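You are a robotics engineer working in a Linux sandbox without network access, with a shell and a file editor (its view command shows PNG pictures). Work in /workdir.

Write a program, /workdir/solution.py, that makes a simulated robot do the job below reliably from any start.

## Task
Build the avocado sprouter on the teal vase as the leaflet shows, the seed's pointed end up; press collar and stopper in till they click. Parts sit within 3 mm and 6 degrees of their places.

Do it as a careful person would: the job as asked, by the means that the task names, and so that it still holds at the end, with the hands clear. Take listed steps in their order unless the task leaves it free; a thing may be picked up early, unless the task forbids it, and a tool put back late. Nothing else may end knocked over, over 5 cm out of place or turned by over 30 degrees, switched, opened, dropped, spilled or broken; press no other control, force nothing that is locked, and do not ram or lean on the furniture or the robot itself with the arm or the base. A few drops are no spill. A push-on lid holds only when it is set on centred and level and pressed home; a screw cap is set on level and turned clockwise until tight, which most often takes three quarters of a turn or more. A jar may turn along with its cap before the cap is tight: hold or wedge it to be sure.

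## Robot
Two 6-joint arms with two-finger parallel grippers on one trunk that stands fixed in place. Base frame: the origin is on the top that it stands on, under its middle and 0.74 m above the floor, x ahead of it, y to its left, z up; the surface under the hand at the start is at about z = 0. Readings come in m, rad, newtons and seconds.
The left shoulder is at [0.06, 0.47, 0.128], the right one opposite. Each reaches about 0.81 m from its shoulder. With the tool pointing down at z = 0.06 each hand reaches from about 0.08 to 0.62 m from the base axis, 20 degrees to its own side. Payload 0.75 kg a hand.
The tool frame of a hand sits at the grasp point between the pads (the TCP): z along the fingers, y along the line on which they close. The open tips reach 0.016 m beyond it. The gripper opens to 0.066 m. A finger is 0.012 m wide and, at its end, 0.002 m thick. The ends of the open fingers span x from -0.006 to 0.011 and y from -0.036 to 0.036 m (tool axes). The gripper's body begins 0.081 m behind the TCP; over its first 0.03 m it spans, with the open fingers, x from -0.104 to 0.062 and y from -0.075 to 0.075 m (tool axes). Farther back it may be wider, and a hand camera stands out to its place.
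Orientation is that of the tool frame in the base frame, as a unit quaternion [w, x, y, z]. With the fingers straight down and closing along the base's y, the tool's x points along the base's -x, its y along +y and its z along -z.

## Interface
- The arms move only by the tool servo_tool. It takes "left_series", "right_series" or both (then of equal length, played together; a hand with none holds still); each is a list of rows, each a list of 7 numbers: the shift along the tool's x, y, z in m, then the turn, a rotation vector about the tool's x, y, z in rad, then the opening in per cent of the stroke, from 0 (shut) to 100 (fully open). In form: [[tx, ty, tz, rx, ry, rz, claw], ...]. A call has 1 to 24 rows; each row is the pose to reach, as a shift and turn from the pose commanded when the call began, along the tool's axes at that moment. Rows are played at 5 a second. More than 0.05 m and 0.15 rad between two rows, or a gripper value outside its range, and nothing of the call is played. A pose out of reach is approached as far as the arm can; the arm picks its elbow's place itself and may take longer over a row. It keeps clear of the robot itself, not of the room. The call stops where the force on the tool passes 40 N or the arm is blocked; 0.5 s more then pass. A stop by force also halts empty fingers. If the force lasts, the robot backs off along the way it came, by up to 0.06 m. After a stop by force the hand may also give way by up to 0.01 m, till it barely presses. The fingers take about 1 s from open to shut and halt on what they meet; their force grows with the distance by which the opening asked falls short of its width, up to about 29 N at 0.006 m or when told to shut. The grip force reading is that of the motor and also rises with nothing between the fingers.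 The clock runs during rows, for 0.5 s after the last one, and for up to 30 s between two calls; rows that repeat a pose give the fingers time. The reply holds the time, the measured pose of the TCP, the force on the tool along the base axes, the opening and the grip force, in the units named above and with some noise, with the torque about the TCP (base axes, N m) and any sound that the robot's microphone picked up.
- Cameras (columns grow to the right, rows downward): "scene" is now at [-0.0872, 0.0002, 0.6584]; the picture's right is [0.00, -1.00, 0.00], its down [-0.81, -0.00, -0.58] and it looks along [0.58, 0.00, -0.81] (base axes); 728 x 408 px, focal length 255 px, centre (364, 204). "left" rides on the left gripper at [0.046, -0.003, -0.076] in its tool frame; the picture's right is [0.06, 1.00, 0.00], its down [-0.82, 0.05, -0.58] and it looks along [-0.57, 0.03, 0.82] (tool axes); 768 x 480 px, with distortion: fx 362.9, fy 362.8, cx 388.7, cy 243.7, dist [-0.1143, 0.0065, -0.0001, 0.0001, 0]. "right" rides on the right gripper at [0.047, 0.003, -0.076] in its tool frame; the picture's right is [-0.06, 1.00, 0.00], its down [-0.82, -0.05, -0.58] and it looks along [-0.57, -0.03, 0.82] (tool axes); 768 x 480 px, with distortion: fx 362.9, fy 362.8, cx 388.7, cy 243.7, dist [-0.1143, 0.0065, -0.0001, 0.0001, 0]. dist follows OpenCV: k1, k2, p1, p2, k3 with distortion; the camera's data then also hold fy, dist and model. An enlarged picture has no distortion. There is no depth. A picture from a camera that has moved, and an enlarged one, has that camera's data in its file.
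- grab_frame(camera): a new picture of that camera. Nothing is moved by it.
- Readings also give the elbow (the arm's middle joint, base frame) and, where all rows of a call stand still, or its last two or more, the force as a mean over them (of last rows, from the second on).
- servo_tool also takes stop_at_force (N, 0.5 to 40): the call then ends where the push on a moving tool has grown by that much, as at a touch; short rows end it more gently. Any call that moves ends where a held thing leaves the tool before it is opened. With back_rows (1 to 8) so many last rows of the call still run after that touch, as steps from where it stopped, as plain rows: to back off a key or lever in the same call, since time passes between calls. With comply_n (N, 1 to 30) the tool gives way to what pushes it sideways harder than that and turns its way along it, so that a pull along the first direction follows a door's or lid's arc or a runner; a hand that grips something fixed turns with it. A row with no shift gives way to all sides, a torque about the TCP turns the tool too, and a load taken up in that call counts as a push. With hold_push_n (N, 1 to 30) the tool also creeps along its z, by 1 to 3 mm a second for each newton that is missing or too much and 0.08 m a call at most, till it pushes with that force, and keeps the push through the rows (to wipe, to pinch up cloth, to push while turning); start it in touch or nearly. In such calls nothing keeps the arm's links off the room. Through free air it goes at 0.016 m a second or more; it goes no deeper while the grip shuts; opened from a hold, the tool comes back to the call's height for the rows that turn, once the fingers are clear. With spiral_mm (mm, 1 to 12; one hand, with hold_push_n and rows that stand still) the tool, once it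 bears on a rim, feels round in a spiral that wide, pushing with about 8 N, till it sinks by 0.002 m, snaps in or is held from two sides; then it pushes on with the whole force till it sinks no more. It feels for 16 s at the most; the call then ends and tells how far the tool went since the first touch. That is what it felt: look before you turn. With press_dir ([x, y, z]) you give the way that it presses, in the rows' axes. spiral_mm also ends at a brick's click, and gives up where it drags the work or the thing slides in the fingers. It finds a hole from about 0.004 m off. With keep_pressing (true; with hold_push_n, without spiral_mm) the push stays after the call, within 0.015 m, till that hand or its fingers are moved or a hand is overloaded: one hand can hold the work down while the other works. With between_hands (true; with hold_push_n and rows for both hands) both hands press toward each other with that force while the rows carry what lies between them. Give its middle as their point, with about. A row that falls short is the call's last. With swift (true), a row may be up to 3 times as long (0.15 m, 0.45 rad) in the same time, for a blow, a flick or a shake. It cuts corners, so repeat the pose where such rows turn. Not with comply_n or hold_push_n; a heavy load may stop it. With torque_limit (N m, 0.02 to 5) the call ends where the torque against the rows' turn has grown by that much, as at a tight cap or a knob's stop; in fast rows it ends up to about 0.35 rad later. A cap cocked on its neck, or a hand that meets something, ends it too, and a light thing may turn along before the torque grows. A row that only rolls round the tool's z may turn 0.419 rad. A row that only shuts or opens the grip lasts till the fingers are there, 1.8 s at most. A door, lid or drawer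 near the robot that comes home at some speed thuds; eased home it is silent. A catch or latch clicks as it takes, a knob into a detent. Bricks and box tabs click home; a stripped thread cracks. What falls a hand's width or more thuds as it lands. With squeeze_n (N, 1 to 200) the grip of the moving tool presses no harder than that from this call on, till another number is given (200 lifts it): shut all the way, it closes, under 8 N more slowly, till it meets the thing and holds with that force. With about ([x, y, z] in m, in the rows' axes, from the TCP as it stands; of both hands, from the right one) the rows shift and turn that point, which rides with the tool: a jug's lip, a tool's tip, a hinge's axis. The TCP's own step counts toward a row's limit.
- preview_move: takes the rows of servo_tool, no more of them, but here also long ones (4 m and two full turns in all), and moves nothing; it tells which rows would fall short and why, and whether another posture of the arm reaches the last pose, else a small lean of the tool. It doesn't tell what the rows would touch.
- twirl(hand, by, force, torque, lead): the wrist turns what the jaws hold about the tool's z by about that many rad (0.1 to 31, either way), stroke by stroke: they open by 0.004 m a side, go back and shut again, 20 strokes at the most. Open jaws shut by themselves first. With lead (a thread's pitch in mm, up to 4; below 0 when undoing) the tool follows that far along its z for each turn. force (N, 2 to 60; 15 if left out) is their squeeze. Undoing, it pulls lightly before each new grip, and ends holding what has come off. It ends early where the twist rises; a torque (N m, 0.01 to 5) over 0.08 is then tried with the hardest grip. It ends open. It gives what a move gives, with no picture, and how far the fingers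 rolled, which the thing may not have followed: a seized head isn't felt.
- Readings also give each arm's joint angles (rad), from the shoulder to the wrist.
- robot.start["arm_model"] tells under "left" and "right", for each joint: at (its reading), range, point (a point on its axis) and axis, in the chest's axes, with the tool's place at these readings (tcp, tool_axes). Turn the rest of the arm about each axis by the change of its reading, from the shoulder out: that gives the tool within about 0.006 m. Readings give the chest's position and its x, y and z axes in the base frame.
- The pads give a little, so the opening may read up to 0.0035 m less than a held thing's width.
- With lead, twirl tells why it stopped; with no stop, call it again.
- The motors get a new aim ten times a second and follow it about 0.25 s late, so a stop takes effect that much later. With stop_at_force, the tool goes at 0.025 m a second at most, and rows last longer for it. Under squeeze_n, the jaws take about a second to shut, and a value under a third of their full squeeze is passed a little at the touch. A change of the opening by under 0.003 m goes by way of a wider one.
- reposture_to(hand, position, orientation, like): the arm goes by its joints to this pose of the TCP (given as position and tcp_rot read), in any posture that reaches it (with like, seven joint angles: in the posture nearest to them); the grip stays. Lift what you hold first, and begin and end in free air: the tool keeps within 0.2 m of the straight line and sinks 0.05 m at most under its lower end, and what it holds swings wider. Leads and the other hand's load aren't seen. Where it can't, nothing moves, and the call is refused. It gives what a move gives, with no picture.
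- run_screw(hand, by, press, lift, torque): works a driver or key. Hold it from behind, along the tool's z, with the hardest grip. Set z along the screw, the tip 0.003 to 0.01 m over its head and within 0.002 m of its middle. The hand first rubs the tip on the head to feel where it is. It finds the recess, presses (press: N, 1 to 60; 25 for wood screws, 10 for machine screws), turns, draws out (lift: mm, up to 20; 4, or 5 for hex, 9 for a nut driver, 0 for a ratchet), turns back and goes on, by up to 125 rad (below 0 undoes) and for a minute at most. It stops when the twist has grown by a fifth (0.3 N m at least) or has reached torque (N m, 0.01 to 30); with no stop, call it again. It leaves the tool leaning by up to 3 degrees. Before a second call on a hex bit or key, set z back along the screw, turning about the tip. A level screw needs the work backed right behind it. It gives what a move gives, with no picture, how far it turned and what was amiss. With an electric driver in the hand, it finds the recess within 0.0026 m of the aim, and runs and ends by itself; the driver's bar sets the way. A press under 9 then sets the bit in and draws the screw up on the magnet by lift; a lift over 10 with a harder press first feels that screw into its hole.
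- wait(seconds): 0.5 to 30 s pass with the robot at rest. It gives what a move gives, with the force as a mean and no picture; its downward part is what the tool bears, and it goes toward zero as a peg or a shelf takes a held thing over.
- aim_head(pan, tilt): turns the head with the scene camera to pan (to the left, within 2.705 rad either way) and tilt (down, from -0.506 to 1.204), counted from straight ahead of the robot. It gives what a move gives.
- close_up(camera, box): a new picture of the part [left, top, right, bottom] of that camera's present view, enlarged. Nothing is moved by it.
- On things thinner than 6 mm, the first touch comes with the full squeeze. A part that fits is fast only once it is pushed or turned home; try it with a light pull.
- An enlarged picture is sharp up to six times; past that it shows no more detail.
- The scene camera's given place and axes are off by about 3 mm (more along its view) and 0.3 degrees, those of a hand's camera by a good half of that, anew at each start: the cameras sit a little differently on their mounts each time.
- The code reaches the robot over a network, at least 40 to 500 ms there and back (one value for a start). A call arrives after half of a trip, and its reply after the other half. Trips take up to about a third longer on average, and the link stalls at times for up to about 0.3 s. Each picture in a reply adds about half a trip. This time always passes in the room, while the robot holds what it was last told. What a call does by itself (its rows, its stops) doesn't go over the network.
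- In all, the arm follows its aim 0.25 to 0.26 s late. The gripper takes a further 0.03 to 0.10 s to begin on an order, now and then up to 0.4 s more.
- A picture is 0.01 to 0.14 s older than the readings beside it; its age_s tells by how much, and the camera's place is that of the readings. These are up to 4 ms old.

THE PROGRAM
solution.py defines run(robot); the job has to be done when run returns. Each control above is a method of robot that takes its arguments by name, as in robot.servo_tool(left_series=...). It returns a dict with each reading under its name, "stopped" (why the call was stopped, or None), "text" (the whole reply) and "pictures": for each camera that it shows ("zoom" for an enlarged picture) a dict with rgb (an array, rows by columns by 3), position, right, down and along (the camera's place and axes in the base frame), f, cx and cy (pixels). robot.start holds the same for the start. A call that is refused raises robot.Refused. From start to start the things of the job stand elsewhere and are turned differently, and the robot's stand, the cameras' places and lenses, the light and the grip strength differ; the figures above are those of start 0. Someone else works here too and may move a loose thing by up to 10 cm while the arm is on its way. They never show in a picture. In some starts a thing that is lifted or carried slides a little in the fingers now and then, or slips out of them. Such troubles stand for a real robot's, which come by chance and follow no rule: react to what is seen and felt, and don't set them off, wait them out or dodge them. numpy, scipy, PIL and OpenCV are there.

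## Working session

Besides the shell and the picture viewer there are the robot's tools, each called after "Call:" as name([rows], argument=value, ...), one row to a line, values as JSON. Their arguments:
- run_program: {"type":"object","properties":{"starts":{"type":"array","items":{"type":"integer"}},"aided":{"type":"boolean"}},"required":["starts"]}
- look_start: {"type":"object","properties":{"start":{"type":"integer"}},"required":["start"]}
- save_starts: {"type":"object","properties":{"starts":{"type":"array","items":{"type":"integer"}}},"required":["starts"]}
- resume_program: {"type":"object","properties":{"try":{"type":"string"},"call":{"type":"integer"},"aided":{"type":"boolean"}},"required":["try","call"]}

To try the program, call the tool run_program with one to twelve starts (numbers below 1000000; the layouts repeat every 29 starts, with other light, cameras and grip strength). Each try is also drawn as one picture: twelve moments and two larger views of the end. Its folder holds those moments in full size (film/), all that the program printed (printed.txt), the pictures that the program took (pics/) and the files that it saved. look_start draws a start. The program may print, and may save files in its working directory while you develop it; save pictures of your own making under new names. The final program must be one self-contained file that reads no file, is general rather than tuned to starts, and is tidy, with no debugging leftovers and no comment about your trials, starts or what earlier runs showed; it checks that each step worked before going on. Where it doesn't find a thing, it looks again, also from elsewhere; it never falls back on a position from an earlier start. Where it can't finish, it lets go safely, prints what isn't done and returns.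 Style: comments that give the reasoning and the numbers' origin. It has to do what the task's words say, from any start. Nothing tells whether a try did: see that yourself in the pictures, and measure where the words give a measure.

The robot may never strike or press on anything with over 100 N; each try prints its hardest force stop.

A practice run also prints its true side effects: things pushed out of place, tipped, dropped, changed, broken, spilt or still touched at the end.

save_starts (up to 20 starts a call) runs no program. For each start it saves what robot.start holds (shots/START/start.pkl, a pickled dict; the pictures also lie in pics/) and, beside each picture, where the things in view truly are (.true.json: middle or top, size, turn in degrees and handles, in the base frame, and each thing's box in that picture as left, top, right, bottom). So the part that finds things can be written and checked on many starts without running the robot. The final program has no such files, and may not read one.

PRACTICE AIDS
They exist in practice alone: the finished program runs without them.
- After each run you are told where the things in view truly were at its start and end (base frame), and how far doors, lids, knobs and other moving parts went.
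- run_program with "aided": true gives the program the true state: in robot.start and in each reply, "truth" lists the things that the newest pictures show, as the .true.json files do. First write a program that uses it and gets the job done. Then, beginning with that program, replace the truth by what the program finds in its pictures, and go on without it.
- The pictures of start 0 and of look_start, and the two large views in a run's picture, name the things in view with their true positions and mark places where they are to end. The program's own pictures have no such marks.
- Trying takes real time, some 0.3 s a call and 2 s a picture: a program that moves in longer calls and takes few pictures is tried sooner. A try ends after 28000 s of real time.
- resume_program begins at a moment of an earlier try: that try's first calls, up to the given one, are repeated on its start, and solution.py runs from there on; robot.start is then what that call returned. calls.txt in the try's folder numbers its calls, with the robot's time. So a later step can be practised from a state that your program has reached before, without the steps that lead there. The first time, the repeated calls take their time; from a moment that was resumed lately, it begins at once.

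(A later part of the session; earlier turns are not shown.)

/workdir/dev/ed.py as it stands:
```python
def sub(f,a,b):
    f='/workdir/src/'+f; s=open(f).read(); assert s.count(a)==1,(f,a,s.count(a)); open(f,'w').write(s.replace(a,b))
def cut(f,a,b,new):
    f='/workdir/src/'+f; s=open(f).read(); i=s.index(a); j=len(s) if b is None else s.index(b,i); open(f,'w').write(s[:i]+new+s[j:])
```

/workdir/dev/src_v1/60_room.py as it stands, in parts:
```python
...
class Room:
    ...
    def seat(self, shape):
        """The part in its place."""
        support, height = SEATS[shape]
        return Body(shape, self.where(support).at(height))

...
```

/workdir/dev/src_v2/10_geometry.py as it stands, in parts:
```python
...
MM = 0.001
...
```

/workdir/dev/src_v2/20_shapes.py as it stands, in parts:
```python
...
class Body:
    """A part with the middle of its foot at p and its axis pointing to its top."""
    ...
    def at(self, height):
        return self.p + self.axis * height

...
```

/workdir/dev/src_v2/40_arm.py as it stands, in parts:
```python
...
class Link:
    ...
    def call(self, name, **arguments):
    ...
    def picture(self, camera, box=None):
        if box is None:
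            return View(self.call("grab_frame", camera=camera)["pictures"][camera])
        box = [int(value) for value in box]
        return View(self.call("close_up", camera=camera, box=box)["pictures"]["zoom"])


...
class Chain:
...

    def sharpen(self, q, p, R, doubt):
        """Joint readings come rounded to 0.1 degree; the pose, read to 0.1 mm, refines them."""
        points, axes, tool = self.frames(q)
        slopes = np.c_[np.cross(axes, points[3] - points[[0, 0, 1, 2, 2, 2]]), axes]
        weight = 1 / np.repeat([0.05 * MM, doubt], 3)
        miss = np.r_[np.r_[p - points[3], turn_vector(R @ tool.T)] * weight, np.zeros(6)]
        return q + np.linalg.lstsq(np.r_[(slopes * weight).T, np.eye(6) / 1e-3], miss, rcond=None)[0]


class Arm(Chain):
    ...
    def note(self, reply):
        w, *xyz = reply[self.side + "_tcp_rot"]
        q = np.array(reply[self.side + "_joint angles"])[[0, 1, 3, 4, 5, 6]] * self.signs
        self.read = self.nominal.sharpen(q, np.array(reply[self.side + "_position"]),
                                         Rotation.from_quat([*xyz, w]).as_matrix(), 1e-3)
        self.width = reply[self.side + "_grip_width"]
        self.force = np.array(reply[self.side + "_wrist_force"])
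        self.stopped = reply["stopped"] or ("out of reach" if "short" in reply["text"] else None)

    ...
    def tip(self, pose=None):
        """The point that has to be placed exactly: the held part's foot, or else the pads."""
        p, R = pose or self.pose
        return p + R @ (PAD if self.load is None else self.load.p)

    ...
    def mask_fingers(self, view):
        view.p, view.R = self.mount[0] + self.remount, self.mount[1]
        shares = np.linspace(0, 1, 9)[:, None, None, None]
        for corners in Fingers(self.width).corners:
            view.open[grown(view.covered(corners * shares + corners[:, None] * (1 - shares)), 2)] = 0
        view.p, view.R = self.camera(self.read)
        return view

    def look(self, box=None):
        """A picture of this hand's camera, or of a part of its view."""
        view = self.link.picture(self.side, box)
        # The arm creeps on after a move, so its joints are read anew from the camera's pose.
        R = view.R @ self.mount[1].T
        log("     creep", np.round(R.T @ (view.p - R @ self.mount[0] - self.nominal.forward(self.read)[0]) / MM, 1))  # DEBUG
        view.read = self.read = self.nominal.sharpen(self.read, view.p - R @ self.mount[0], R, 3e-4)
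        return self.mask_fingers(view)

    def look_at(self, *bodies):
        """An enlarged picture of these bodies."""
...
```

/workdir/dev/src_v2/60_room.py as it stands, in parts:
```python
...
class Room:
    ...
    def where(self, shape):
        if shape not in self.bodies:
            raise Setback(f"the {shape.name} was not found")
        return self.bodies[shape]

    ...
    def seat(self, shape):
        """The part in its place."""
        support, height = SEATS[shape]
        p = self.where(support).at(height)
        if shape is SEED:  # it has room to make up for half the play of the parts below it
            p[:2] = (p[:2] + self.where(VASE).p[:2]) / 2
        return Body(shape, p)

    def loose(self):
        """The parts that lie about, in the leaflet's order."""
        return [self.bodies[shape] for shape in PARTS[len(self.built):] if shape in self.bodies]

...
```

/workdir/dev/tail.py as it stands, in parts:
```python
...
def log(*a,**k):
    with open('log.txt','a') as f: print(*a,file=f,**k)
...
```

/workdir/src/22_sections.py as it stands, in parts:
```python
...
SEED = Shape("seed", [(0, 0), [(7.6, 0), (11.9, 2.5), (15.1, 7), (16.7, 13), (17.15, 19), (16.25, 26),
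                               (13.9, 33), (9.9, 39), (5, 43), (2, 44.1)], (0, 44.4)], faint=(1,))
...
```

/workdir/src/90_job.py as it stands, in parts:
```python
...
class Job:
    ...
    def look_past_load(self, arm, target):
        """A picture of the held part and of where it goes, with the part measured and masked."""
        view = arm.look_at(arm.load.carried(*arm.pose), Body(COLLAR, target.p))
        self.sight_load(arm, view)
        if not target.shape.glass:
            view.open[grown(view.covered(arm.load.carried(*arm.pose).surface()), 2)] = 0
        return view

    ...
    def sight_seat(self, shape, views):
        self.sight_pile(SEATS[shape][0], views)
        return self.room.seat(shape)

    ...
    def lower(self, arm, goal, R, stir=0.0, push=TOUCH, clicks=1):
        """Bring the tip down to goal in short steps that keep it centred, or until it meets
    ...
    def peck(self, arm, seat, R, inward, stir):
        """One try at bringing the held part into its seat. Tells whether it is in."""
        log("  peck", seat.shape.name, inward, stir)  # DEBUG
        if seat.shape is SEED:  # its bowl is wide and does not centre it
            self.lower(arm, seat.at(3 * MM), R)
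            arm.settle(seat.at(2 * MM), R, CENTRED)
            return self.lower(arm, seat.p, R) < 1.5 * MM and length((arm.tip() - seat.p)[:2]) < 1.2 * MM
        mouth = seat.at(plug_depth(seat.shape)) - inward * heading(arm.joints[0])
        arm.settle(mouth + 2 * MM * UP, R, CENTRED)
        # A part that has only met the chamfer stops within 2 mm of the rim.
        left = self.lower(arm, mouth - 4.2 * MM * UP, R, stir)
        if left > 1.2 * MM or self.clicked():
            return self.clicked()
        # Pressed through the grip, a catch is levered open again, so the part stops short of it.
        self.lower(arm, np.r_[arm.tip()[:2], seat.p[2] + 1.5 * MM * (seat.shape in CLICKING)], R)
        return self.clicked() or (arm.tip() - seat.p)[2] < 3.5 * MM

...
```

```bash
cd /workdir && cat > /tmp/e.py <<'E'
exec(open('/workdir/dev/ed.py').read())
cut('40_arm.py','''        view = self.link.picture(self.side, box)
        # The arm creeps''','''        return self.mask_fingers(view)

    def look_at''','''        self.note(self.link.call("wait", seconds=0.5))  # the arm creeps on after a move
        view = self.link.picture(self.side, box)
        view.read = self.read
''')
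sub('40_arm.py','def sharpen(self, q, p, R, doubt):','def sharpen(self, q, p, R):')
sub('40_arm.py','np.repeat([0.05 * MM, doubt], 3)','np.repeat([0.05 * MM, 1e-3], 3)')
sub('40_arm.py','Rotation.from_quat([*xyz, w]).as_matrix(), 1e-3)','Rotation.from_quat([*xyz, w]).as_matrix())')
cut('60_room.py','''        p = self.where(support).at(height)''','''

    def loose''','''        return Body(shape, self.where(support).at(height))''')
sub('90_job.py','''            self.lower(arm, seat.at(3 * MM), R)
''','''            self.lower(arm, seat.at(4 * MM), R)
            before = arm.tip() - seat.p  # DEBUG
            seat = self.sight_seat(SEED, [self.look_past_load(arm, seat)])
            log("  resight", np.round(before / MM, 1), np.round((arm.tip() - seat.p) / MM, 1))  # DEBUG
''')
E
python3 /tmp/e.py && ./mk.sh && cat dev/seeds.py; cat src/20_shapes.py src/22_sections.py src/30_fit.py
```

```text
import glob,re,sys,numpy as np
np.set_printoptions(precision=1,suppress=True)
vec=lambda s:np.array(re.search(r'\[([^\]]*)\]',s)[1].split(),float)
for d in sorted(sum((glob.glob(f'/workdir/runs/{a}*') for a in sys.argv[2:]),[])):
    L=open(d+'/log.txt').read().split('\n'); side=None; on=False
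    for l in L:
        m=re.match(r'\[\d+\] (\w+) (left|right) .*pitch (\S+) (\[.*)',l)
        if m: on=m[1]==sys.argv[1]; side=m[2]; tg=vec(m[4]); pitch=m[3]
        if not on: continue
        if l.startswith('   lower'): last=l
        if l.startswith('  seat'): seat=l
        if l.startswith('  set '):
            u=tg[:2]-[0.06,0.47 if side=='left' else -0.47]; u/=np.linalg.norm(u); M=np.array([u,[-u[1],u[0]]])
            a=vec(last); b=vec(l); c=vec(seat[seat.index(']')+1:])
            print(d[-8:],side[0],pitch,'held(out,tan,z)',M@a[:2],a[2],last[last.index('push'):][:10],'set',M@b[:2],b[2],'|',round(np.hypot(*b[:2]),1),'tilt',vec(l[l.index(']')+1:]),'member',M@c[:2])


# ------------------------------------------------------------------ the parts

class Shape:
    """A turned part. Its half section is a closed run of strokes of (radius, height) in mm,
    from the foot up the outside; a stroke is smooth, and strokes meet in visible creases."""

    def __init__(self, name, strokes, faint=(), glass=False):
        self.name, self.glass = name, glass
        strokes = [np.array(stroke, float).reshape(-1, 2) * MM for stroke in strokes]
        self.section = np.concatenate(strokes)
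        self.radius, self.height = self.section.max(0)
        # Stacked drums (radius, low, high) that hold the part, for keeping clear of it.
        outside = self.section[:np.argmax(self.section[:, 1]) + 1]
        levels = np.linspace(0, self.height, 2 + int(self.height / 0.025))
        self.drums = [(np.interp(np.linspace(low, high, 9), *outside.T[::-1]).max(), low, high)
                      for low, high in zip(levels, levels[1:])]
        ends = [stroke[:1] for stroke in strokes[1:] + strokes[:1]]
        self.flanks = [self._flank(np.concatenate(pair)) for pair in zip(strokes, ends)]
        # Inner walls have an outline only in glass.
        self.flanks = [flank for flank in self.flanks if glass or flank[1][:, 0].max() > 0]
        self.creases = [stroke[0] for i, stroke in enumerate(strokes)
                        if stroke[0, 0] > 0 and i not in faint]

    def _flank(self, corners):
        """Points and outward normals along one stroke."""
        sides = np.diff(corners, axis=0)
        run = np.r_[0, np.cumsum(length(sides))]
        count = max(1, int(run[-1] / (self.radius / 14)))
        at = (np.arange(count) + 0.5) * run[-1] / count
        normals = unit(sides[:, ::-1] * [1, -1])
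        middles = (run[1:] + run[:-1]) / 2
        return (np.stack([np.interp(at, run, c) for c in corners.T], -1),
                unit(np.stack([np.interp(at, middles, c) for c in normals.T], -1)))

    def edges(self, eye):
        """Points on the creases and the outline seen from eye, and the way across each edge."""
        ring = heading(np.linspace(0, 2 * np.pi, 72, endpoint=False))
        reach, ahead = np.hypot(*eye[:2]) + 1e-9, bearing(eye)
        points, across = [], []
        for radius, height in self.creases:
            points.append(ring * radius + UP * height)
            across.append(unit(np.cross(np.cross(UP, ring), eye - points[-1])))
        for place, normal in self.flanks:
            # The outline is where the surface turns away from the eye. It is sought round
            # the axis where it runs lengthwise, and along the section where it runs round.
            level = (normal * place).sum(1) - normal[:, 1] * eye[2]
            cosine = level / (reach * normal[:, 0] + 1e-12)
            rows = np.flatnonzero(np.abs(cosine) < 1)
            found = [(place[rows], normal[rows], heading(ahead + side * np.arccos(cosine[rows])))
                     for side in (-1, 1)]
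            facing = np.outer(normal[:, 0], ring @ eye) - level[:, None]
            rows, columns = np.nonzero(facing[1:] * facing[:-1] < 0)
            share = facing[rows, columns] / (facing[rows, columns] - facing[rows + 1, columns])
            found.append((place[rows] + share[:, None] * (place[rows + 1] - place[rows]),
                          unit(normal[rows] + normal[rows + 1]), ring[columns]))
            for at, out, way in found:
                points.append(way * at[:, :1] + UP * at[:, 1:])
                across.append(way * out[:, :1] + UP * out[:, 1:])
        return np.concatenate(points), np.concatenate(across)

    def hides(self, points, eye):
        """Whether the wall lies between each point and the eye (ray against cone, side by side)."""
        if self.glass:
            return np.zeros(len(points), bool)
        way = unit(eye - points)
        r0, z0 = self.section.T
        dr, dz = (np.roll(self.section, -1, 0) - self.section).T
        dz = np.where(np.abs(dz) < 1e-6, 1e-6, dz)
        start, growth = r0 + (points[:, 2:] - z0) * dr / dz, way[:, 2:] * dr / dz
        a = (way[:, :2] ** 2).sum(1, keepdims=True) - growth ** 2
        b = (way[:, :2] * points[:, :2]).sum(1, keepdims=True) - start * growth
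        c = (points[:, :2] ** 2).sum(1, keepdims=True) - start ** 2
        square = b * b - a * c
        hidden = np.zeros(len(points), bool)
        for side in (-1, 1):
            far = (-b + side * np.sqrt(np.abs(square))) / (a + 1e-12)
            share = (points[:, 2:] + far * way[:, 2:] - z0) / dz
            # Grazing hits are the outline itself, not something in front of it.
            steep = square > (0.2 * (r0 + share * dr)) ** 2 * (1 + (dr / dz) ** 2)
            hidden |= (steep & (far > 0.3 * MM) & (share >= 0) & (share <= 1)).any(1)
        return hidden


class Body:
    """A part with the middle of its foot at p and its axis pointing to its top."""

    def __init__(self, shape, p, axis=UP, score=0.0):
        self.shape, self.p, self.axis = shape, np.array(p, float), unit(np.array(axis, float))
        self.score = float(score)  # the share of its edges that the pictures confirmed

    def at(self, height):
        return self.p + self.axis * height

    @property
    def middle(self):
        return self.at(self.shape.height / 2)

    def carried(self, p, R):
        """The body, given in the frame (p, R), in the frame outside."""
        return Body(self.shape, p + R @ self.p, R @ self.axis, self.score)

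    def within(self, p, R):
        """The body in the frame (p, R)."""
        return self.carried(-R.T @ p, R.T)

    def surface(self):
        ring = heading(np.arange(24) * np.pi / 12) @ swing(UP, self.axis).T
        section = self.shape.section[:, None]
        return (self.p + section[..., :1] * ring + section[..., 1:] * self.axis).reshape(-1, 3)

    def hides(self, points, eye):
        R = swing(UP, self.axis)
        return self.shape.hides((points - self.p) @ R, (eye - self.p) @ R)

    def facing(self, eye):
        """The edges that the body itself does not hide from the eye."""
        R = swing(UP, self.axis)
        points, across = self.shape.edges((eye - self.p) @ R)
        keep = ~self.shape.hides(points, (eye - self.p) @ R)
        return self.p + points[keep] @ R.T, across[keep] @ R.T

    def edges(self, view, others=()):
        """The edges that this view can show."""
        points, across = self.facing(view.p)
        keep = view.shows(points)
        for body in others:
            keep[keep] = ~body.hides(points[keep], view.p)
        return points[keep], across[keep]

    def share_seen(self, view, others=()):
        return len(self.edges(view, others)[0]) / max(len(self.facing(view.p)[0]), 1)


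# The kit's half sections, measured in calibrated pictures from several sides.
VASE = Shape("vase", [(0, 0), [(38, 0), (44, 10), (47.2, 22), (47.5, 38), (45.5, 56), (40.9, 76),
                               (33.5, 94), (30.1, 103.5)],
                      (29.5, 112), (24.9, 110.3), (24.9, 100), (0, 100)], faint=(1, 4))
COLLAR = Shape("collar", [(20.6, 0), (22.4, 0), (24.3, 2), (24.3, 8.3), (28.9, 8.3), (28.8, 22),
                          (21.6, 22), (20.6, 21.2)], faint=(3, 6))
CRADLE = Shape("cradle", [(4, 0), (17.6, 0), (19.8, 2), (19.8, 8.8), (23.6, 8.8), (23.6, 17.9),
                          (22.8, 19), (19.6, 19), (13, 6), (4, 6)], faint=(2, 3))
SEED = Shape("seed", [(0, 0), [(7.6, 0), (11.9, 2.5), (15.1, 7), (16.7, 13), (17.15, 19), (16.25, 26),
                               (13.9, 33), (9.9, 39), (5, 43), (2, 44.1)], (0, 44.4)], faint=(1,))
DOME = Shape("dome", [(24.4, 0), [(27.5, 0), (27.5, 51), (26.9, 55), (24.1, 63), (17.8, 70)],
                      (11.1, 75), (11.1, 83), (8.1, 83),
                      [(8.1, 73.3), (15.6, 68), (21.4, 62), (23.7, 54), (24.3, 50)]],
             faint=(2,), glass=True)
STOPPER = Shape("stopper", [(0, 0), (5.8, 0), (7.4, 2), (7.4, 9.1), (13, 9.1), (13, 21.1), (11, 23),
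                            (0, 23)], faint=(2, 3))
PARTS = (COLLAR, CRADLE, SEED, DOME, STOPPER)  # in the leaflet's order
CLICKING = (COLLAR, STOPPER)
# What centres each part, and how high its foot then stands over that thing's foot.
SEATS = {COLLAR: (VASE, 103.5 * MM), CRADLE: (COLLAR, 13.2 * MM), SEED: (CRADLE, 6 * MM),
         DOME: (CRADLE, 8.8 * MM), STOPPER: (DOME, 73.9 * MM)}
# How far down each part the fingertips reach: 2 mm short of the rim that it sinks into,
# and on the dome to the straight wall just above its centre of mass.
TIP_HEIGHTS = {COLLAR: 11 * MM, CRADLE: 10.8 * MM, SEED: 15.2 * MM, DOME: 39 * MM,
               STOPPER: 11.3 * MM}


class Pile:
    """The vase with some parts in their seats, as one shape."""
    name, radius, height = VASE.name, VASE.radius, VASE.height

    def __init__(self, parts):
        self.members = {VASE: Body(VASE, np.zeros(3))}
        for shape in parts:
            support, height = SEATS[shape]
            self.members[shape] = Body(shape, self.members[support].at(height))
        self.section = np.concatenate([shape.section + body.p[1:]
                                       for shape, body in self.members.items()])

    def edges(self, eye):
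        found = [(body.p, *shape.edges(eye - body.p)) for shape, body in self.members.items()]
        return (np.concatenate([p + points for p, points, _ in found]),
                np.concatenate([across for _, _, across in found]))

    def hides(self, points, eye):
        return np.any([body.hides(points, eye) for body in self.members.values()], 0)


def plug_depth(shape):
    """How far below its support's top a seated part's foot is."""
    support, height = SEATS[shape]
    return support.height - height


# ------------------------------------------------------------------ fitting parts to pictures

FOUND = 0.45  # a part's score is 0.6 to 1 where it is, and under 0.3 on the bare table
FINEST = 0.3 * MM  # about how true the parts' sections are


def score_of(body):
    return body.score


def edge_pixels(view, points, across):
    """Where edge points show, and the way that their edges run in the picture."""
    pixels = view.project(points)
    ahead = view.project(points + 1e-4 * np.cross(across, unit(view.p - points)))
    return pixels, unit(ahead - pixels)


def slide(bodies, view, reach, others=(), plane=LEVEL):
    """Each body moved in a plane, by up to reach, to where most of its edges meet one that
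    runs the same way. This is good to a millimetre or two, which is near enough for fit."""
    shrink = min(1.0, 1.3 / (view.scale(bodies[0].middle) * MM))
    small, usable = (cv2.resize(image, None, fx=shrink, fy=shrink, interpolation=cv2.INTER_AREA)
                     for image in (view.log, view.open))
    down, right = np.gradient(blur(small, 0.6), axis=(0, 1))
    # Squared as complex numbers, slopes are the same whichever side of the edge is brighter.
    ways = ((down - 1j * right) ** 2).sum(2) * (cv2.erode(usable, disc(2)) > 0.99)
    # An edge counts by how it stands out from the slopes beside it, so a soft shadow's hardly does.
    steep = np.abs(ways)
    ways *= np.clip(steep / (blur(steep, 1.5) + 1e-9) - 0.8, 0, 1) / (steep + 0.04 ** 2)
    field = blur(np.dstack([ways.real, ways.imag]).astype(np.float32), 1.3)
    count = 2 * int(reach / (1.3 * MM)) + 1
    shifts = level_grid([-reach, -reach], (count, count), 2 * reach / (count - 1))
    shifts = shifts.reshape(-1, 3)[:, :2] @ plane
    moved = []
    for body in bodies:
        points, across = (part[::2] for part in body.edges(view, others))
        if len(points) > 8:
            along = (edge_pixels(view, points, across)[1] @ [1, 1j]) ** 2
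            found = sample(field, (view.project(points + shifts[:, None]) + 0.5) * shrink - 0.5)
            match = (found[..., 0] @ along.real + found[..., 1] @ along.imag) / len(points)
            body = Body(body.shape, body.p + shifts[np.argmax(match)], body.axis, match.max())
        moved.append(body)
    return moved


def edge_offsets(view, points, across, reach):
    """How far (m) across each edge point the picture's nearest good edge lies, and its weight."""
    pixels, along = edge_pixels(view, points, across)
    normal = along[:, ::-1] * [1, -1]
    gain = ((view.project(points + 1e-4 * across) - pixels) * normal).sum(1) / 1e-4
    spread = np.maximum(reach * np.abs(gain), 0.8)
    half = int(np.clip(2.2 * np.median(spread), 14, 45)) + 5
    steps = np.arange(-half, half + 1)
    line = pixels[:, None] + steps[:, None] * normal[:, None]
    run = int(np.clip(np.median(np.abs(gain)) * MM, 2, 4))  # about a millimetre either way
    colour = np.mean([sample(view.log, line + k * along[:, None]) for k in range(-run, run + 1)], 0)
    # The wider slope is taken off, so that soft shadows and wood grain count for little.
    kernel = np.array([[0.15, 0.2, -0.35, -0.55, 0, 0.55, 0.35, -0.2, -0.15]], np.float32)
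    strength = length(cv2.filter2D(colour, -1, kernel))
    usable = cv2.erode(sample(view.open, line), np.ones((1, 9), np.uint8)) > 0.99
    before, here, after = strength[:, 3:-5], strength[:, 4:-4], strength[:, 5:-3]
    # The kernel rings beside a strong edge; only the strongest answer within 4 px is a peak.
    highest = cv2.dilate(strength, np.ones((1, 9), np.uint8))[:, 4:-4]
    peak = (here >= before) & (here > after) & (here > 0.55 * highest) & usable[:, 4:-4]
    noise = np.percentile(here, 30) + 0.002
    clear = here ** 4 / (here ** 4 + (3.5 * noise) ** 4)
    worth = peak * clear * np.exp(-0.5 * (steps[4:-4] / spread[:, None]) ** 2)
    best = np.arange(len(points)), np.argmax(worth * here ** 0.3, 1)
    bend = np.minimum(before[best] + after[best] - 2 * here[best], -1e-6)
    offset = steps[4:-4][best[1]] + np.clip((before[best] - after[best]) / (2 * bend), -1, 1)
    return offset / gain, peak[best] * clear[best]


def edge_width(window, scale):
    """How far (m) an edge may miss and still count; never much under a pixel."""
    return max(window / 2, 0.7 / scale)


def fit(guess, views, shift, lean, reach=2.5 * MM, others=()):
    """Pull a body onto its edges in the views. shift (m) and lean (rad) tell how far the
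    guess may be off along and about the base axes; as matrices, along their columns."""
    slack = np.zeros((6, 6))
    for block, given in ((slice(0, 3), shift), (slice(3, 6), lean)):
        slack[block, block] = given if np.ndim(given) == 2 else np.eye(3) * given
    body, state = Body(guess.shape, guess.p, guess.axis), np.zeros(6)
    for window in np.geomspace(reach, FINEST, 6):
        rows, misses, weights, widths = [], [], [], []
        for view in views:
            points, across = body.edges(view, others)
            if len(points) < 8:
                continue
            miss, weight = edge_offsets(view, points, across, window)
            rows.append(np.c_[across, np.cross(points - body.middle, across)] @ slack)
            misses.append(miss)
            weights.append(weight)
            widths.append(np.full(len(miss), edge_width(window, view.scale(body.middle))))
        if not rows:
            return body
        rows, misses, weights, widths = map(np.concatenate, (rows, misses, weights, widths))
        step = np.zeros(6)
        for _ in range(5):
            trust = weights / (1 + ((misses - rows @ step) / widths) ** 2)
            # Neighbouring points err together, so about nine of them count as one.
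            weighted = rows.T * trust / (3 * widths) ** 2
            step = np.linalg.solve(weighted @ rows + np.eye(6), weighted @ misses - state)
        state += step
        change = slack @ state
        axis = turn(change[3:]) @ guess.axis
        score = np.mean(weights * (np.abs(misses - rows @ step) < 1.6 * widths))
        body = Body(guess.shape, guess.middle + change[:3] - axis * guess.shape.height / 2,
                    axis, score)
    return body


def refit(guess, views, shift, lean, tips, others=(), plane=LEVEL):
    """Like fit, but the part may also have slid in a plane and tipped by one of the rotation
    vectors tips. That is believed only where it fits clearly better."""
    found = fit(guess, views, shift, lean, others=others)
    tipped = [Body(guess.shape, guess.middle - axis * guess.shape.height / 2, axis)
              for axis in turn(tips) @ guess.axis]
    tipped = sorted(slide(tipped, views[0], 12 * MM, others, plane), key=score_of)[-3:]
    rival = max((fit(body, views, 2.5 * shift, 2.5 * lean, others=others) for body in tipped),
                key=score_of)
    log("      refit", round(found.score, 2), round(rival.score, 2))  # DEBUG
    return rival if rival.score > found.score + 0.07 else found


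def vouched(body, view, others):
    """The body with a stricter score, for telling whether it is there at all. An edge that
    another thing explains proves nothing, and a few edges alone would fit almost anything."""
    points, across = body.edges(view, others)
    scale = view.scale(body.middle)
    for other in others:
        theirs = view.project(other.edges(view, [thing for thing in others if thing is not other])[0])
        own = (length(view.project(points)[:, None] - theirs) > 1.5 * MM * scale).all(1)
        points, across = points[own], across[own]
    if len(points) < 8:
        return Body(body.shape, body.p, body.axis)
    miss, weight = edge_offsets(view, points, across, FINEST)
    return Body(body.shape, body.p, body.axis, weight @ (np.abs(miss) < 1.6 * edge_width(FINEST, scale))
                / max(len(points), 0.5 * len(body.facing(view.p)[0])))
```

Call:
run_program(starts=[143,144,145,146,147,148,149,150,151,152,153,154])

```text
start 143: the program ran to its end; ended at 1379 s after 876 calls; force stops 0; side effects: none; picture: runs/049_start143/film.png
truly, at the start (base frame, m): sprouting vase middle [0.342, 0.057, 0.056], turned 79.0 degrees; seed cradle middle [0.141, -0.225, 0.01], turned -19.0 degrees; avocado seed middle [0.439, -0.193, 0.022], turned -128.0 degrees; glass dome middle [0.173, 0.027, 0.042], turned 146.0 degrees; cork collar middle [0.333, -0.204, 0.016], turned 7.0 degrees; vent stopper middle [0.458, -0.106, 0.012], turned -3.0 degrees; sprouter parts tray middle [0.322, -0.17, 0.007], turned -90.0 degrees; sprouter leaflet middle [0.609, -0.059, 0.133], turned -92.0 degrees
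truly, at the end (base frame, m): sprouting vase middle [0.429, 0.043, 0.056], turned 86.0 degrees; seed cradle middle [0.429, 0.044, 0.126], turned 63.0 degrees; avocado seed middle [0.43, 0.045, 0.145], turned -69.0 degrees; glass dome middle [0.394, 0.117, 0.027], turned 164.0 degrees; cork collar middle [0.429, 0.043, 0.115], turned 83.0 degrees; vent stopper middle [0.458, -0.106, 0.012], turned -3.0 degrees
[52] Setback: the vase is no longer where it was
[65] collar right 1.35 pitch 25 [0.43  0.036 0.104]
[102] press
[111]    heard snap stopped None
[115] cradle right 1.65 pitch 25 [0.432 0.038 0.118]
[154] seed right 1.97 pitch 26 [0.431 0.038 0.123]
[197]   peck failed seed [1.2 0.5 0.2]
[215] dome left 0.62 pitch 25 [0.431 0.038 0.126]
[235]    heard None stopped stopped in row 11 (left hand): the held thing left the tool; the commanded pose is now the measured one
[235] Setback: the left arm was stopped: stopped in row 11 (left hand): the held thing left the tool; the commanded pose is now the measured one
[247] dome right 5.59 pitch -17 [ 0.14 -0.08  0.  ]
[268]    heard thud stopped stopped in row 13 (right hand): the held thing left the tool; the commanded pose is now the measured one
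[268] Setback: the right arm was stopped: stopped in row 13 (right hand): the held thing left the tool; the commanded pose is now the measured one
[334] Setback: the dome was not found
[398] Setback: the dome was not found
[446] Setback: the dome is no longer where it was
[510] Setback: the dome was not found
[556] Setback: the dome is no longer where it was
[622] Setback: the dome was not found
[685] Setback: the dome was not found
[748] Setback: the dome was not found
[813] Setback: the dome was not found
[876] Setback: the dome was not found
Not done: the dome is not in its place; the stopper is not in its place; last setback: the dome was not found

start 144: the program ran to its end; ended at 663 s after 341 calls; force stops 0; side effects: none; picture: runs/049_start144/film.png
truly, at the start (base frame, m): sprouting vase middle [0.338, 0.076, 0.056], turned 73.0 degrees; seed cradle middle [0.123, -0.123, 0.01], turned -22.0 degrees; avocado seed middle [0.238, 0.117, 0.022], turned -48.0 degrees; glass dome middle [0.294, -0.183, 0.047], turned 75.0 degrees; cork collar middle [0.189, 0.034, 0.011], turned 155.0 degrees; vent stopper middle [0.085, -0.242, 0.012], turned -100.0 degrees; sprouter leaflet middle [0.543, -0.019, 0.133], turned -91.0 degrees; sprouter parts tray middle [0.272, -0.17, 0.007], turned -90.0 degrees
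truly, at the end (base frame, m): sprouting vase middle [0.338, 0.076, 0.056], turned 73.0 degrees; seed cradle middle [0.338, 0.076, 0.126], turned 7.0 degrees; avocado seed middle [0.338, 0.076, 0.145], turned -34.0 degrees; glass dome middle [0.338, 0.076, 0.167], turned 120.0 degrees; cork collar middle [0.338, 0.076, 0.115], turned 170.0 degrees; vent stopper middle [0.338, 0.076, 0.211], turned -101.0 degrees
[55] collar left 0.67 pitch 11 [0.331 0.075 0.104]
[92] press
[101]    heard snap stopped None
[104] cradle left 0.71 pitch 17 [0.334 0.076 0.117]
[145] seed left 0.62 pitch 10 [0.334 0.077 0.122]
[187] dome right 1.59 pitch 10 [0.14 0.   0.  ]
[220] dome left 0.3 pitch 9 [0.335 0.077 0.125]
[263] stopper right 2.18 pitch 3 [ 0.12 -0.08  0.  ]
[296] stopper left 0.74 pitch 9 [0.335 0.076 0.199]
[334]    heard snap stopped None
The sprouter is built.

start 145: the program ran to its end; ended at 874 s after 404 calls; force stops 0; side effects: none; picture: runs/049_start145/film.png
truly, at the start (base frame, m): sprouting vase middle [0.332, 0.074, 0.056], turned 119.0 degrees; seed cradle middle [0.438, -0.219, 0.01], turned 23.0 degrees; avocado seed middle [0.149, -0.231, 0.022], turned 28.0 degrees; glass dome middle [0.244, -0.322, 0.042], turned -26.0 degrees; cork collar middle [0.215, 0.005, 0.011], turned 158.0 degrees; vent stopper middle [0.2, -0.082, 0.013], turned -94.0 degrees; sprouter parts tray middle [0.322, -0.17, 0.007], turned -90.0 degrees; sprouter leaflet middle [0.592, -0.034, 0.133], turned -86.0 degrees
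truly, at the end (base frame, m): sprouting vase middle [0.331, 0.074, 0.056], turned 119.0 degrees; seed cradle middle [0.33, 0.074, 0.126], turned 83.0 degrees; avocado seed middle [0.33, 0.075, 0.145], turned 88.0 degrees; glass dome middle [0.33, 0.075, 0.167], turned 63.0 degrees; cork collar middle [0.331, 0.074, 0.115], turned 173.0 degrees; vent stopper middle [0.33, 0.075, 0.211], turned -106.0 degrees
[53] collar left 0.65 pitch 10 [0.333 0.072 0.104]
[94] press
[103]    heard snap stopped None
[107] cradle right 1.08 pitch 25 [0.334 0.072 0.118]
[162]   peck failed cradle [0.6 0.1 5.7]
[180] seed right 1.32 pitch 24 [0.332 0.072 0.123]
[181]    heard None stopped stopped in row 23 (right hand): the arm was blocked (upper arm on something outside); the commanded pose is now the measured one
[181] Setback: the right arm was stopped: stopped in row 23 (right hand): the arm was blocked (upper arm on something outside); the commanded pose is now the measured one
[193] seed right 1.3 pitch 25 [0.33  0.071 0.123]
[241] dome right 1.68 pitch 3 [ 0.12 -0.06  0.  ]
[247] Setback: the dome is no longer where it was
[248]    heard None stopped stopped in row 7 (right hand): the arm was blocked; the commanded pose is now the measured one
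[248] Setback: the right arm was stopped: stopped in row 7 (right hand): the arm was blocked; the commanded pose is now the measured one
[259] dome right 1.77 pitch 3 [ 0.12 -0.06  0.  ]
[291] dome left 0.31 pitch 17 [0.329 0.071 0.126]
[338] stopper right 4.53 pitch -41 [0.24 0.   0.  ]
[370] stopper left 0.77 pitch 10 [0.332 0.071 0.2  ]
[398]    heard snap stopped None
The sprouter is built.

start 146: the program ran to its end; ended at 930 s after 475 calls; force stops 0; side effects: none; picture: runs/049_start146/film.png
truly, at the start (base frame, m): sprouting vase middle [0.326, 0.101, 0.056], turned -81.0 degrees; seed cradle middle [0.053, -0.306, 0.01], turned 24.0 degrees; avocado seed middle [0.348, -0.016, 0.022], turned -75.0 degrees; glass dome middle [0.242, -0.289, 0.047], turned 102.0 degrees; cork collar middle [0.239, -0.134, 0.016], turned 167.0 degrees; vent stopper middle [0.411, -0.236, 0.012], turned 45.0 degrees; sprouter parts tray middle [0.272, -0.22, 0.007], turned -90.0 degrees; sprouter leaflet middle [0.55, -0.024, 0.133], turned -89.0 degrees
truly, at the end (base frame, m): sprouting vase middle [0.326, 0.101, 0.056], turned -81.0 degrees; seed cradle middle [0.326, 0.101, 0.126], turned 52.0 degrees; avocado seed middle [0.327, 0.1, 0.145], turned -90.0 degrees; glass dome middle [0.326, 0.102, 0.167], turned 95.0 degrees; cork collar middle [0.326, 0.101, 0.115], turned -172.0 degrees; vent stopper middle [0.326, 0.102, 0.211], turned 104.0 degrees
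[53] collar left 0.97 pitch 25 [0.328 0.1   0.104]
[87]    heard snap stopped None
[93] cradle right 2.45 pitch -11 [ 0.12 -0.06  0.  ]
[126] cradle left 0.64 pitch 16 [0.332 0.1   0.117]
[169] seed left 0.69 pitch 11 [0.332 0.1   0.123]
[210]   peck failed seed [ 1.  -1.1  0. ]
[235] dome right 1.64 pitch 3 [ 0.12 -0.06  0.  ]
[267] dome left 0.32 pitch 17 [0.332 0.1   0.125]
[286]    heard None stopped stopped in row 8 (left hand): the held thing left the tool; the commanded pose is now the measured one
[286] Setback: the left arm was stopped: stopped in row 8 (left hand): the held thing left the tool; the commanded pose is now the measured one
[318] dome right 4.46 pitch -30 [0.16 0.   0.  ]
[350] dome left 0.35 pitch 17 [0.329 0.101 0.126]
[393] stopper right 2.06 pitch 10 [ 0.24 -0.02  0.  ]
[426] stopper left 0.7 pitch 17 [0.33  0.101 0.2  ]
[461] press
[471]    heard snap stopped None
The sprouter is built.

start 147: the program ran to its end; ended at 491 s after 274 calls; force stops 0; side effects: none; picture: runs/049_start147/film.png
truly, at the start (base frame, m): sprouting vase middle [0.204, 0.077, 0.056], turned 73.0 degrees; seed cradle middle [0.184, -0.033, 0.01], turned -63.0 degrees; avocado seed middle [0.417, -0.289, 0.022], turned 138.0 degrees; glass dome middle [0.246, -0.398, 0.042], turned 156.0 degrees; cork collar middle [0.257, -0.22, 0.016], turned 124.0 degrees; vent stopper middle [0.101, -0.18, 0.012], turned -116.0 degrees; sprouter leaflet middle [0.504, 0.031, 0.133], turned -93.0 degrees; sprouter parts tray middle [0.222, -0.22, 0.007], turned -90.0 degrees
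truly, at the end (base frame, m): sprouting vase middle [0.204, 0.077, 0.056], turned 73.0 degrees; seed cradle middle [0.204, 0.076, 0.126], turned -78.0 degrees; avocado seed middle [0.204, 0.077, 0.145], turned -177.0 degrees; glass dome middle [0.204, 0.076, 0.167], turned 126.0 degrees; cork collar middle [0.204, 0.077, 0.115], turned 153.0 degrees; vent stopper middle [0.204, 0.076, 0.211], turned -120.0 degrees
[54] collar right 0.89 pitch 17 [0.206 0.075 0.103]
[88] press
[98]    heard snap stopped None
[103] cradle left 0.69 pitch 9 [0.208 0.076 0.118]
[144] seed right 0.83 pitch 18 [0.209 0.075 0.123]
[185] dome right 1.04 pitch 25 [0.208 0.076 0.125]
[234] stopper left 1.2 pitch 25 [0.208 0.075 0.199]
[267]    heard snap stopped None
The sprouter is built.

start 148: the program ran to its end; ended at 453 s after 270 calls; force stops 0; side effects: none; picture: runs/049_start148/film.png
truly, at the start (base frame, m): sprouting vase middle [0.288, 0.074, 0.056], turned 81.0 degrees; seed cradle middle [0.4, -0.029, 0.011], turned 40.0 degrees; avocado seed middle [0.113, -0.314, 0.022], turned 135.0 degrees; glass dome middle [0.188, -0.062, 0.042], turned 55.0 degrees; cork collar middle [0.372, -0.258, 0.016], turned 96.0 degrees; vent stopper middle [0.377, 0.149, 0.012], turned -173.0 degrees; sprouter parts tray middle [0.322, -0.17, 0.007], turned -90.0 degrees; sprouter leaflet middle [0.59, -0.091, 0.133], turned -90.0 degrees
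truly, at the end (base frame, m): sprouting vase middle [0.288, 0.074, 0.056], turned 81.0 degrees; seed cradle middle [0.287, 0.074, 0.126], turned 55.0 degrees; avocado seed middle [0.288, 0.075, 0.145], turned 15.0 degrees; glass dome middle [0.287, 0.075, 0.167], turned 71.0 degrees; cork collar middle [0.288, 0.074, 0.115], turned 110.0 degrees; vent stopper middle [0.287, 0.075, 0.211], turned -158.0 degrees
[52] collar right 1.16 pitch 17 [0.291 0.074 0.104]
[85]    heard snap stopped None
[92] cradle left 0.77 pitch 22 [0.293 0.075 0.117]
[134] seed right 1.69 pitch 24 [0.294 0.075 0.123]
[181] dome left 0.32 pitch 18 [0.293 0.075 0.126]
[223] stopper left 0.79 pitch 17 [0.293 0.076 0.199]
[259] press
[267]    heard snap stopped None
The sprouter is built.

start 149: the program ran to its end; ended at 749 s after 413 calls; force stops 0; side effects: none; picture: runs/049_start149/film.png
truly, at the start (base frame, m): sprouting vase middle [0.312, 0.149, 0.056], turned 12.0 degrees; seed cradle middle [0.13, -0.237, 0.01], turned -45.0 degrees; avocado seed middle [0.424, 0.025, 0.022], turned 170.0 degrees; glass dome middle [0.319, -0.335, 0.042], turned 80.0 degrees; cork collar middle [0.381, -0.195, 0.016], turned -136.0 degrees; vent stopper middle [0.396, -0.277, 0.017], turned -151.0 degrees; sprouter parts tray middle [0.322, -0.17, 0.007], turned -90.0 degrees; sprouter leaflet middle [0.608, -0.065, 0.133], turned -86.0 degrees
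truly, at the end (base frame, m): sprouting vase middle [0.312, 0.149, 0.056], turned 12.0 degrees; seed cradle middle [0.312, 0.15, 0.126], turned -31.0 degrees; avocado seed middle [0.313, 0.149, 0.145], turned 155.0 degrees; glass dome middle [0.311, 0.151, 0.167], turned 156.0 degrees; cork collar middle [0.312, 0.149, 0.115], turned -61.0 degrees; vent stopper middle [0.311, 0.151, 0.211], turned -75.0 degrees
[53] collar right 2.06 pitch 10 [0.16 0.   0.  ]
[87] collar left 0.64 pitch 9 [0.303 0.149 0.103]
[124] press
[133]    heard snap stopped None
[136] cradle right 2.08 pitch 3 [0.16 0.   0.  ]
[171] cradle left 0.58 pitch 9 [0.306 0.149 0.118]
[209] seed left 0.64 pitch 18 [0.305 0.149 0.122]
[256] dome right 1.6 pitch 10 [0.16 0.   0.  ]
[287] dome left 0.27 pitch 10 [0.305 0.149 0.125]
[331] stopper right 2.3 pitch 2 [ 0.14 -0.08  0.  ]
[360] stopper left 0.69 pitch 17 [0.305 0.151 0.2  ]
[402] press
[410]    heard snap stopped None
The sprouter is built.

start 150: the program ran to its end; ended at 521 s after 303 calls; force stops 0; side effects: none; picture: runs/049_start150/film.png
truly, at the start (base frame, m): sprouting vase middle [0.273, 0.091, 0.056], turned -99.0 degrees; seed cradle middle [0.418, -0.031, 0.011], turned 35.0 degrees; avocado seed middle [0.324, -0.34, 0.022], turned 133.0 degrees; glass dome middle [0.193, -0.059, 0.042], turned 44.0 degrees; cork collar middle [0.356, -0.118, 0.016], turned -90.0 degrees; vent stopper middle [0.266, -0.129, 0.017], turned -37.0 degrees; sprouter parts tray middle [0.322, -0.17, 0.007], turned -90.0 degrees; sprouter leaflet middle [0.597, 0.022, 0.133], turned -84.0 degrees
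truly, at the end (base frame, m): sprouting vase middle [0.273, 0.091, 0.056], turned -99.0 degrees; seed cradle middle [0.273, 0.091, 0.126], turned 50.0 degrees; avocado seed middle [0.273, 0.092, 0.145], turned -152.0 degrees; glass dome middle [0.273, 0.091, 0.167], turned 59.0 degrees; cork collar middle [0.273, 0.091, 0.115], turned -75.0 degrees; vent stopper middle [0.273, 0.091, 0.211], turned -52.0 degrees
[52] collar right 1.02 pitch 17 [0.272 0.088 0.104]
[92] press
[101]    heard snap stopped None
[107] cradle right 0.84 pitch 19 [0.275 0.089 0.118]
[155] seed right 1.18 pitch 24 [0.275 0.089 0.123]
[200]   peck failed seed [0.5 1.3 2. ]
[220] dome left 0.32 pitch 18 [0.276 0.089 0.125]
[263] stopper left 1.12 pitch 25 [0.275 0.089 0.199]
[296]    heard snap stopped None
The sprouter is built.

start 151: the program ran to its end; ended at 662 s after 319 calls; force stops 0; side effects: none; picture: runs/049_start151/film.png
truly, at the start (base frame, m): sprouting vase middle [0.248, 0.066, 0.056], turned 78.0 degrees; seed cradle middle [0.111, -0.137, 0.011], turned -168.0 degrees; avocado seed middle [0.256, -0.267, 0.027], turned 90.0 degrees; glass dome middle [0.119, 0.019, 0.042], turned 131.0 degrees; cork collar middle [0.383, -0.219, 0.011], turned 93.0 degrees; vent stopper middle [0.103, -0.227, 0.013], turned -89.0 degrees; sprouter leaflet middle [0.483, 0.117, 0.133], turned -98.0 degrees; sprouter parts tray middle [0.222, -0.17, 0.007], turned -90.0 degrees
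truly, at the end (base frame, m): sprouting vase middle [0.248, 0.066, 0.056], turned 78.0 degrees; seed cradle middle [0.249, 0.065, 0.126], turned 85.0 degrees; avocado seed middle [0.249, 0.066, 0.145], turned 73.0 degrees; glass dome middle [0.249, 0.064, 0.167], turned 160.0 degrees; cork collar middle [0.248, 0.066, 0.115], turned 123.0 degrees; vent stopper middle [0.249, 0.064, 0.211], turned -145.0 degrees
[48] collar right 0.82 pitch 18 [0.246 0.068 0.104]
[96] press
[105]    heard snap stopped None
[109] cradle right 1.01 pitch 12 [0.252 0.066 0.117]
[160] seed right 0.96 pitch 17 [0.25  0.068 0.122]
[204] dome left 0.29 pitch 10 [0.25  0.068 0.124]
[248] stopper right 4.11 pitch -42 [ 0.1  -0.08  0.  ]
[280] stopper left 0.79 pitch 18 [0.25  0.067 0.2  ]
[312]    heard snap stopped None
The sprouter is built.

start 152: the program ran to its end; ended at 478 s after 293 calls; force stops 0; side effects: none; picture: runs/049_start152/film.png
truly, at the start (base frame, m): sprouting vase middle [0.3, 0.051, 0.056], turned -82.0 degrees; seed cradle middle [0.409, 0.066, 0.01], turned -51.0 degrees; avocado seed middle [0.187, -0.072, 0.022], turned 16.0 degrees; glass dome middle [0.228, -0.342, 0.042], turned -125.0 degrees; cork collar middle [0.365, -0.153, 0.016], turned 16.0 degrees; vent stopper middle [0.312, -0.115, 0.017], turned 54.0 degrees; sprouter parts tray middle [0.322, -0.17, 0.007], turned -90.0 degrees; sprouter leaflet middle [0.605, 0.051, 0.133], turned -93.0 degrees
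truly, at the end (base frame, m): sprouting vase middle [0.3, 0.051, 0.056], turned -82.0 degrees; seed cradle middle [0.301, 0.051, 0.126], turned -76.0 degrees; avocado seed middle [0.301, 0.05, 0.145], turned 29.0 degrees; glass dome middle [0.301, 0.051, 0.167], turned -170.0 degrees; cork collar middle [0.3, 0.051, 0.115], turned 35.0 degrees; vent stopper middle [0.301, 0.051, 0.211], turned 39.0 degrees
[54] Setback: the seed is no longer where it was
[67] collar right 0.81 pitch 17 [0.3   0.05  0.104]
[104] press
[114]    heard snap stopped None
[119] cradle left 0.81 pitch 2 [0.303 0.051 0.118]
[156] seed left 0.7 pitch 18 [0.304 0.05  0.123]
[195] dome right 1.05 pitch 25 [0.304 0.051 0.125]
[249] stopper left 0.95 pitch 25 [0.303 0.051 0.199]
[287]    heard snap stopped None
The sprouter is built.

start 153: the program ran to its end; ended at 581 s after 293 calls; force stops 0; side effects: none; picture: runs/049_start153/film.png
truly, at the start (base frame, m): sprouting vase middle [0.307, 0.086, 0.056], turned 20.0 degrees; seed cradle middle [0.174, -0.227, 0.01], turned 148.0 degrees; avocado seed middle [0.309, -0.307, 0.022], turned 51.0 degrees; glass dome middle [0.291, -0.241, 0.047], turned 90.0 degrees; cork collar middle [0.361, -0.154, 0.016], turned 130.0 degrees; vent stopper middle [0.172, -0.128, 0.012], turned 29.0 degrees; sprouter parts tray middle [0.322, -0.17, 0.007], turned -90.0 degrees; sprouter leaflet middle [0.582, -0.107, 0.133], turned -97.0 degrees
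truly, at the end (base frame, m): sprouting vase middle [0.307, 0.086, 0.056], turned 19.0 degrees; seed cradle middle [0.306, 0.086, 0.126], turned -166.0 degrees; avocado seed middle [0.306, 0.086, 0.145], turned 21.0 degrees; glass dome middle [0.306, 0.086, 0.167], turned 135.0 degrees; cork collar middle [0.307, 0.086, 0.115], turned -141.0 degrees; vent stopper middle [0.306, 0.086, 0.211], turned 44.0 degrees
[54] collar right 1.17 pitch 25 [0.302 0.083 0.104]
[83]    heard snap stopped None
[90] cradle right 1.32 pitch 25 [0.305 0.084 0.116]
[133] seed right 1.31 pitch 24 [0.306 0.085 0.123]
[176] dome right 1.59 pitch 10 [0.16 0.   0.  ]
[208] dome left 0.29 pitch 9 [0.306 0.085 0.125]
[251] stopper left 0.82 pitch 17 [0.304 0.084 0.199]
[286]    heard snap stopped None
The sprouter is built.

start 154: the program ran to its end; ended at 611 s after 312 calls; force stops 0; side effects: none; picture: runs/049_start154/film.png
truly, at the start (base frame, m): sprouting vase middle [0.319, 0.089, 0.056], turned -104.0 degrees; seed cradle middle [0.33, -0.311, 0.011], turned 60.0 degrees; avocado seed middle [0.421, 0.052, 0.022], turned 95.0 degrees; glass dome middle [0.269, -0.083, 0.047], turned 48.0 degrees; cork collar middle [0.207, -0.181, 0.013], turned -5.0 degrees; vent stopper middle [0.376, -0.142, 0.017], turned 102.0 degrees; sprouter parts tray middle [0.322, -0.17, 0.007], turned -90.0 degrees; sprouter leaflet middle [0.597, 0.001, 0.133], turned -91.0 degrees
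truly, at the end (base frame, m): sprouting vase middle [0.319, 0.089, 0.056], turned -104.0 degrees; seed cradle middle [0.319, 0.09, 0.126], turned -166.0 degrees; avocado seed middle [0.32, 0.089, 0.145], turned 77.0 degrees; glass dome middle [0.318, 0.09, 0.167], turned 62.0 degrees; cork collar middle [0.319, 0.089, 0.115], turned -110.0 degrees; vent stopper middle [0.318, 0.09, 0.211], turned 146.0 degrees
[53] collar right 1.33 pitch 19 [0.316 0.087 0.104]
[93]    heard snap stopped None
[100] cradle right 1.38 pitch 19 [0.319 0.087 0.117]
[149] seed left 0.83 pitch 4 [0.319 0.087 0.123]
[199] dome left 0.38 pitch 17 [0.32  0.086 0.126]
[244] stopper right 2.06 pitch 10 [0.16 0.   0.  ]
[275] stopper left 0.72 pitch 10 [0.319 0.087 0.199]
[306]    heard snap stopped None
The sprouter is built.
```

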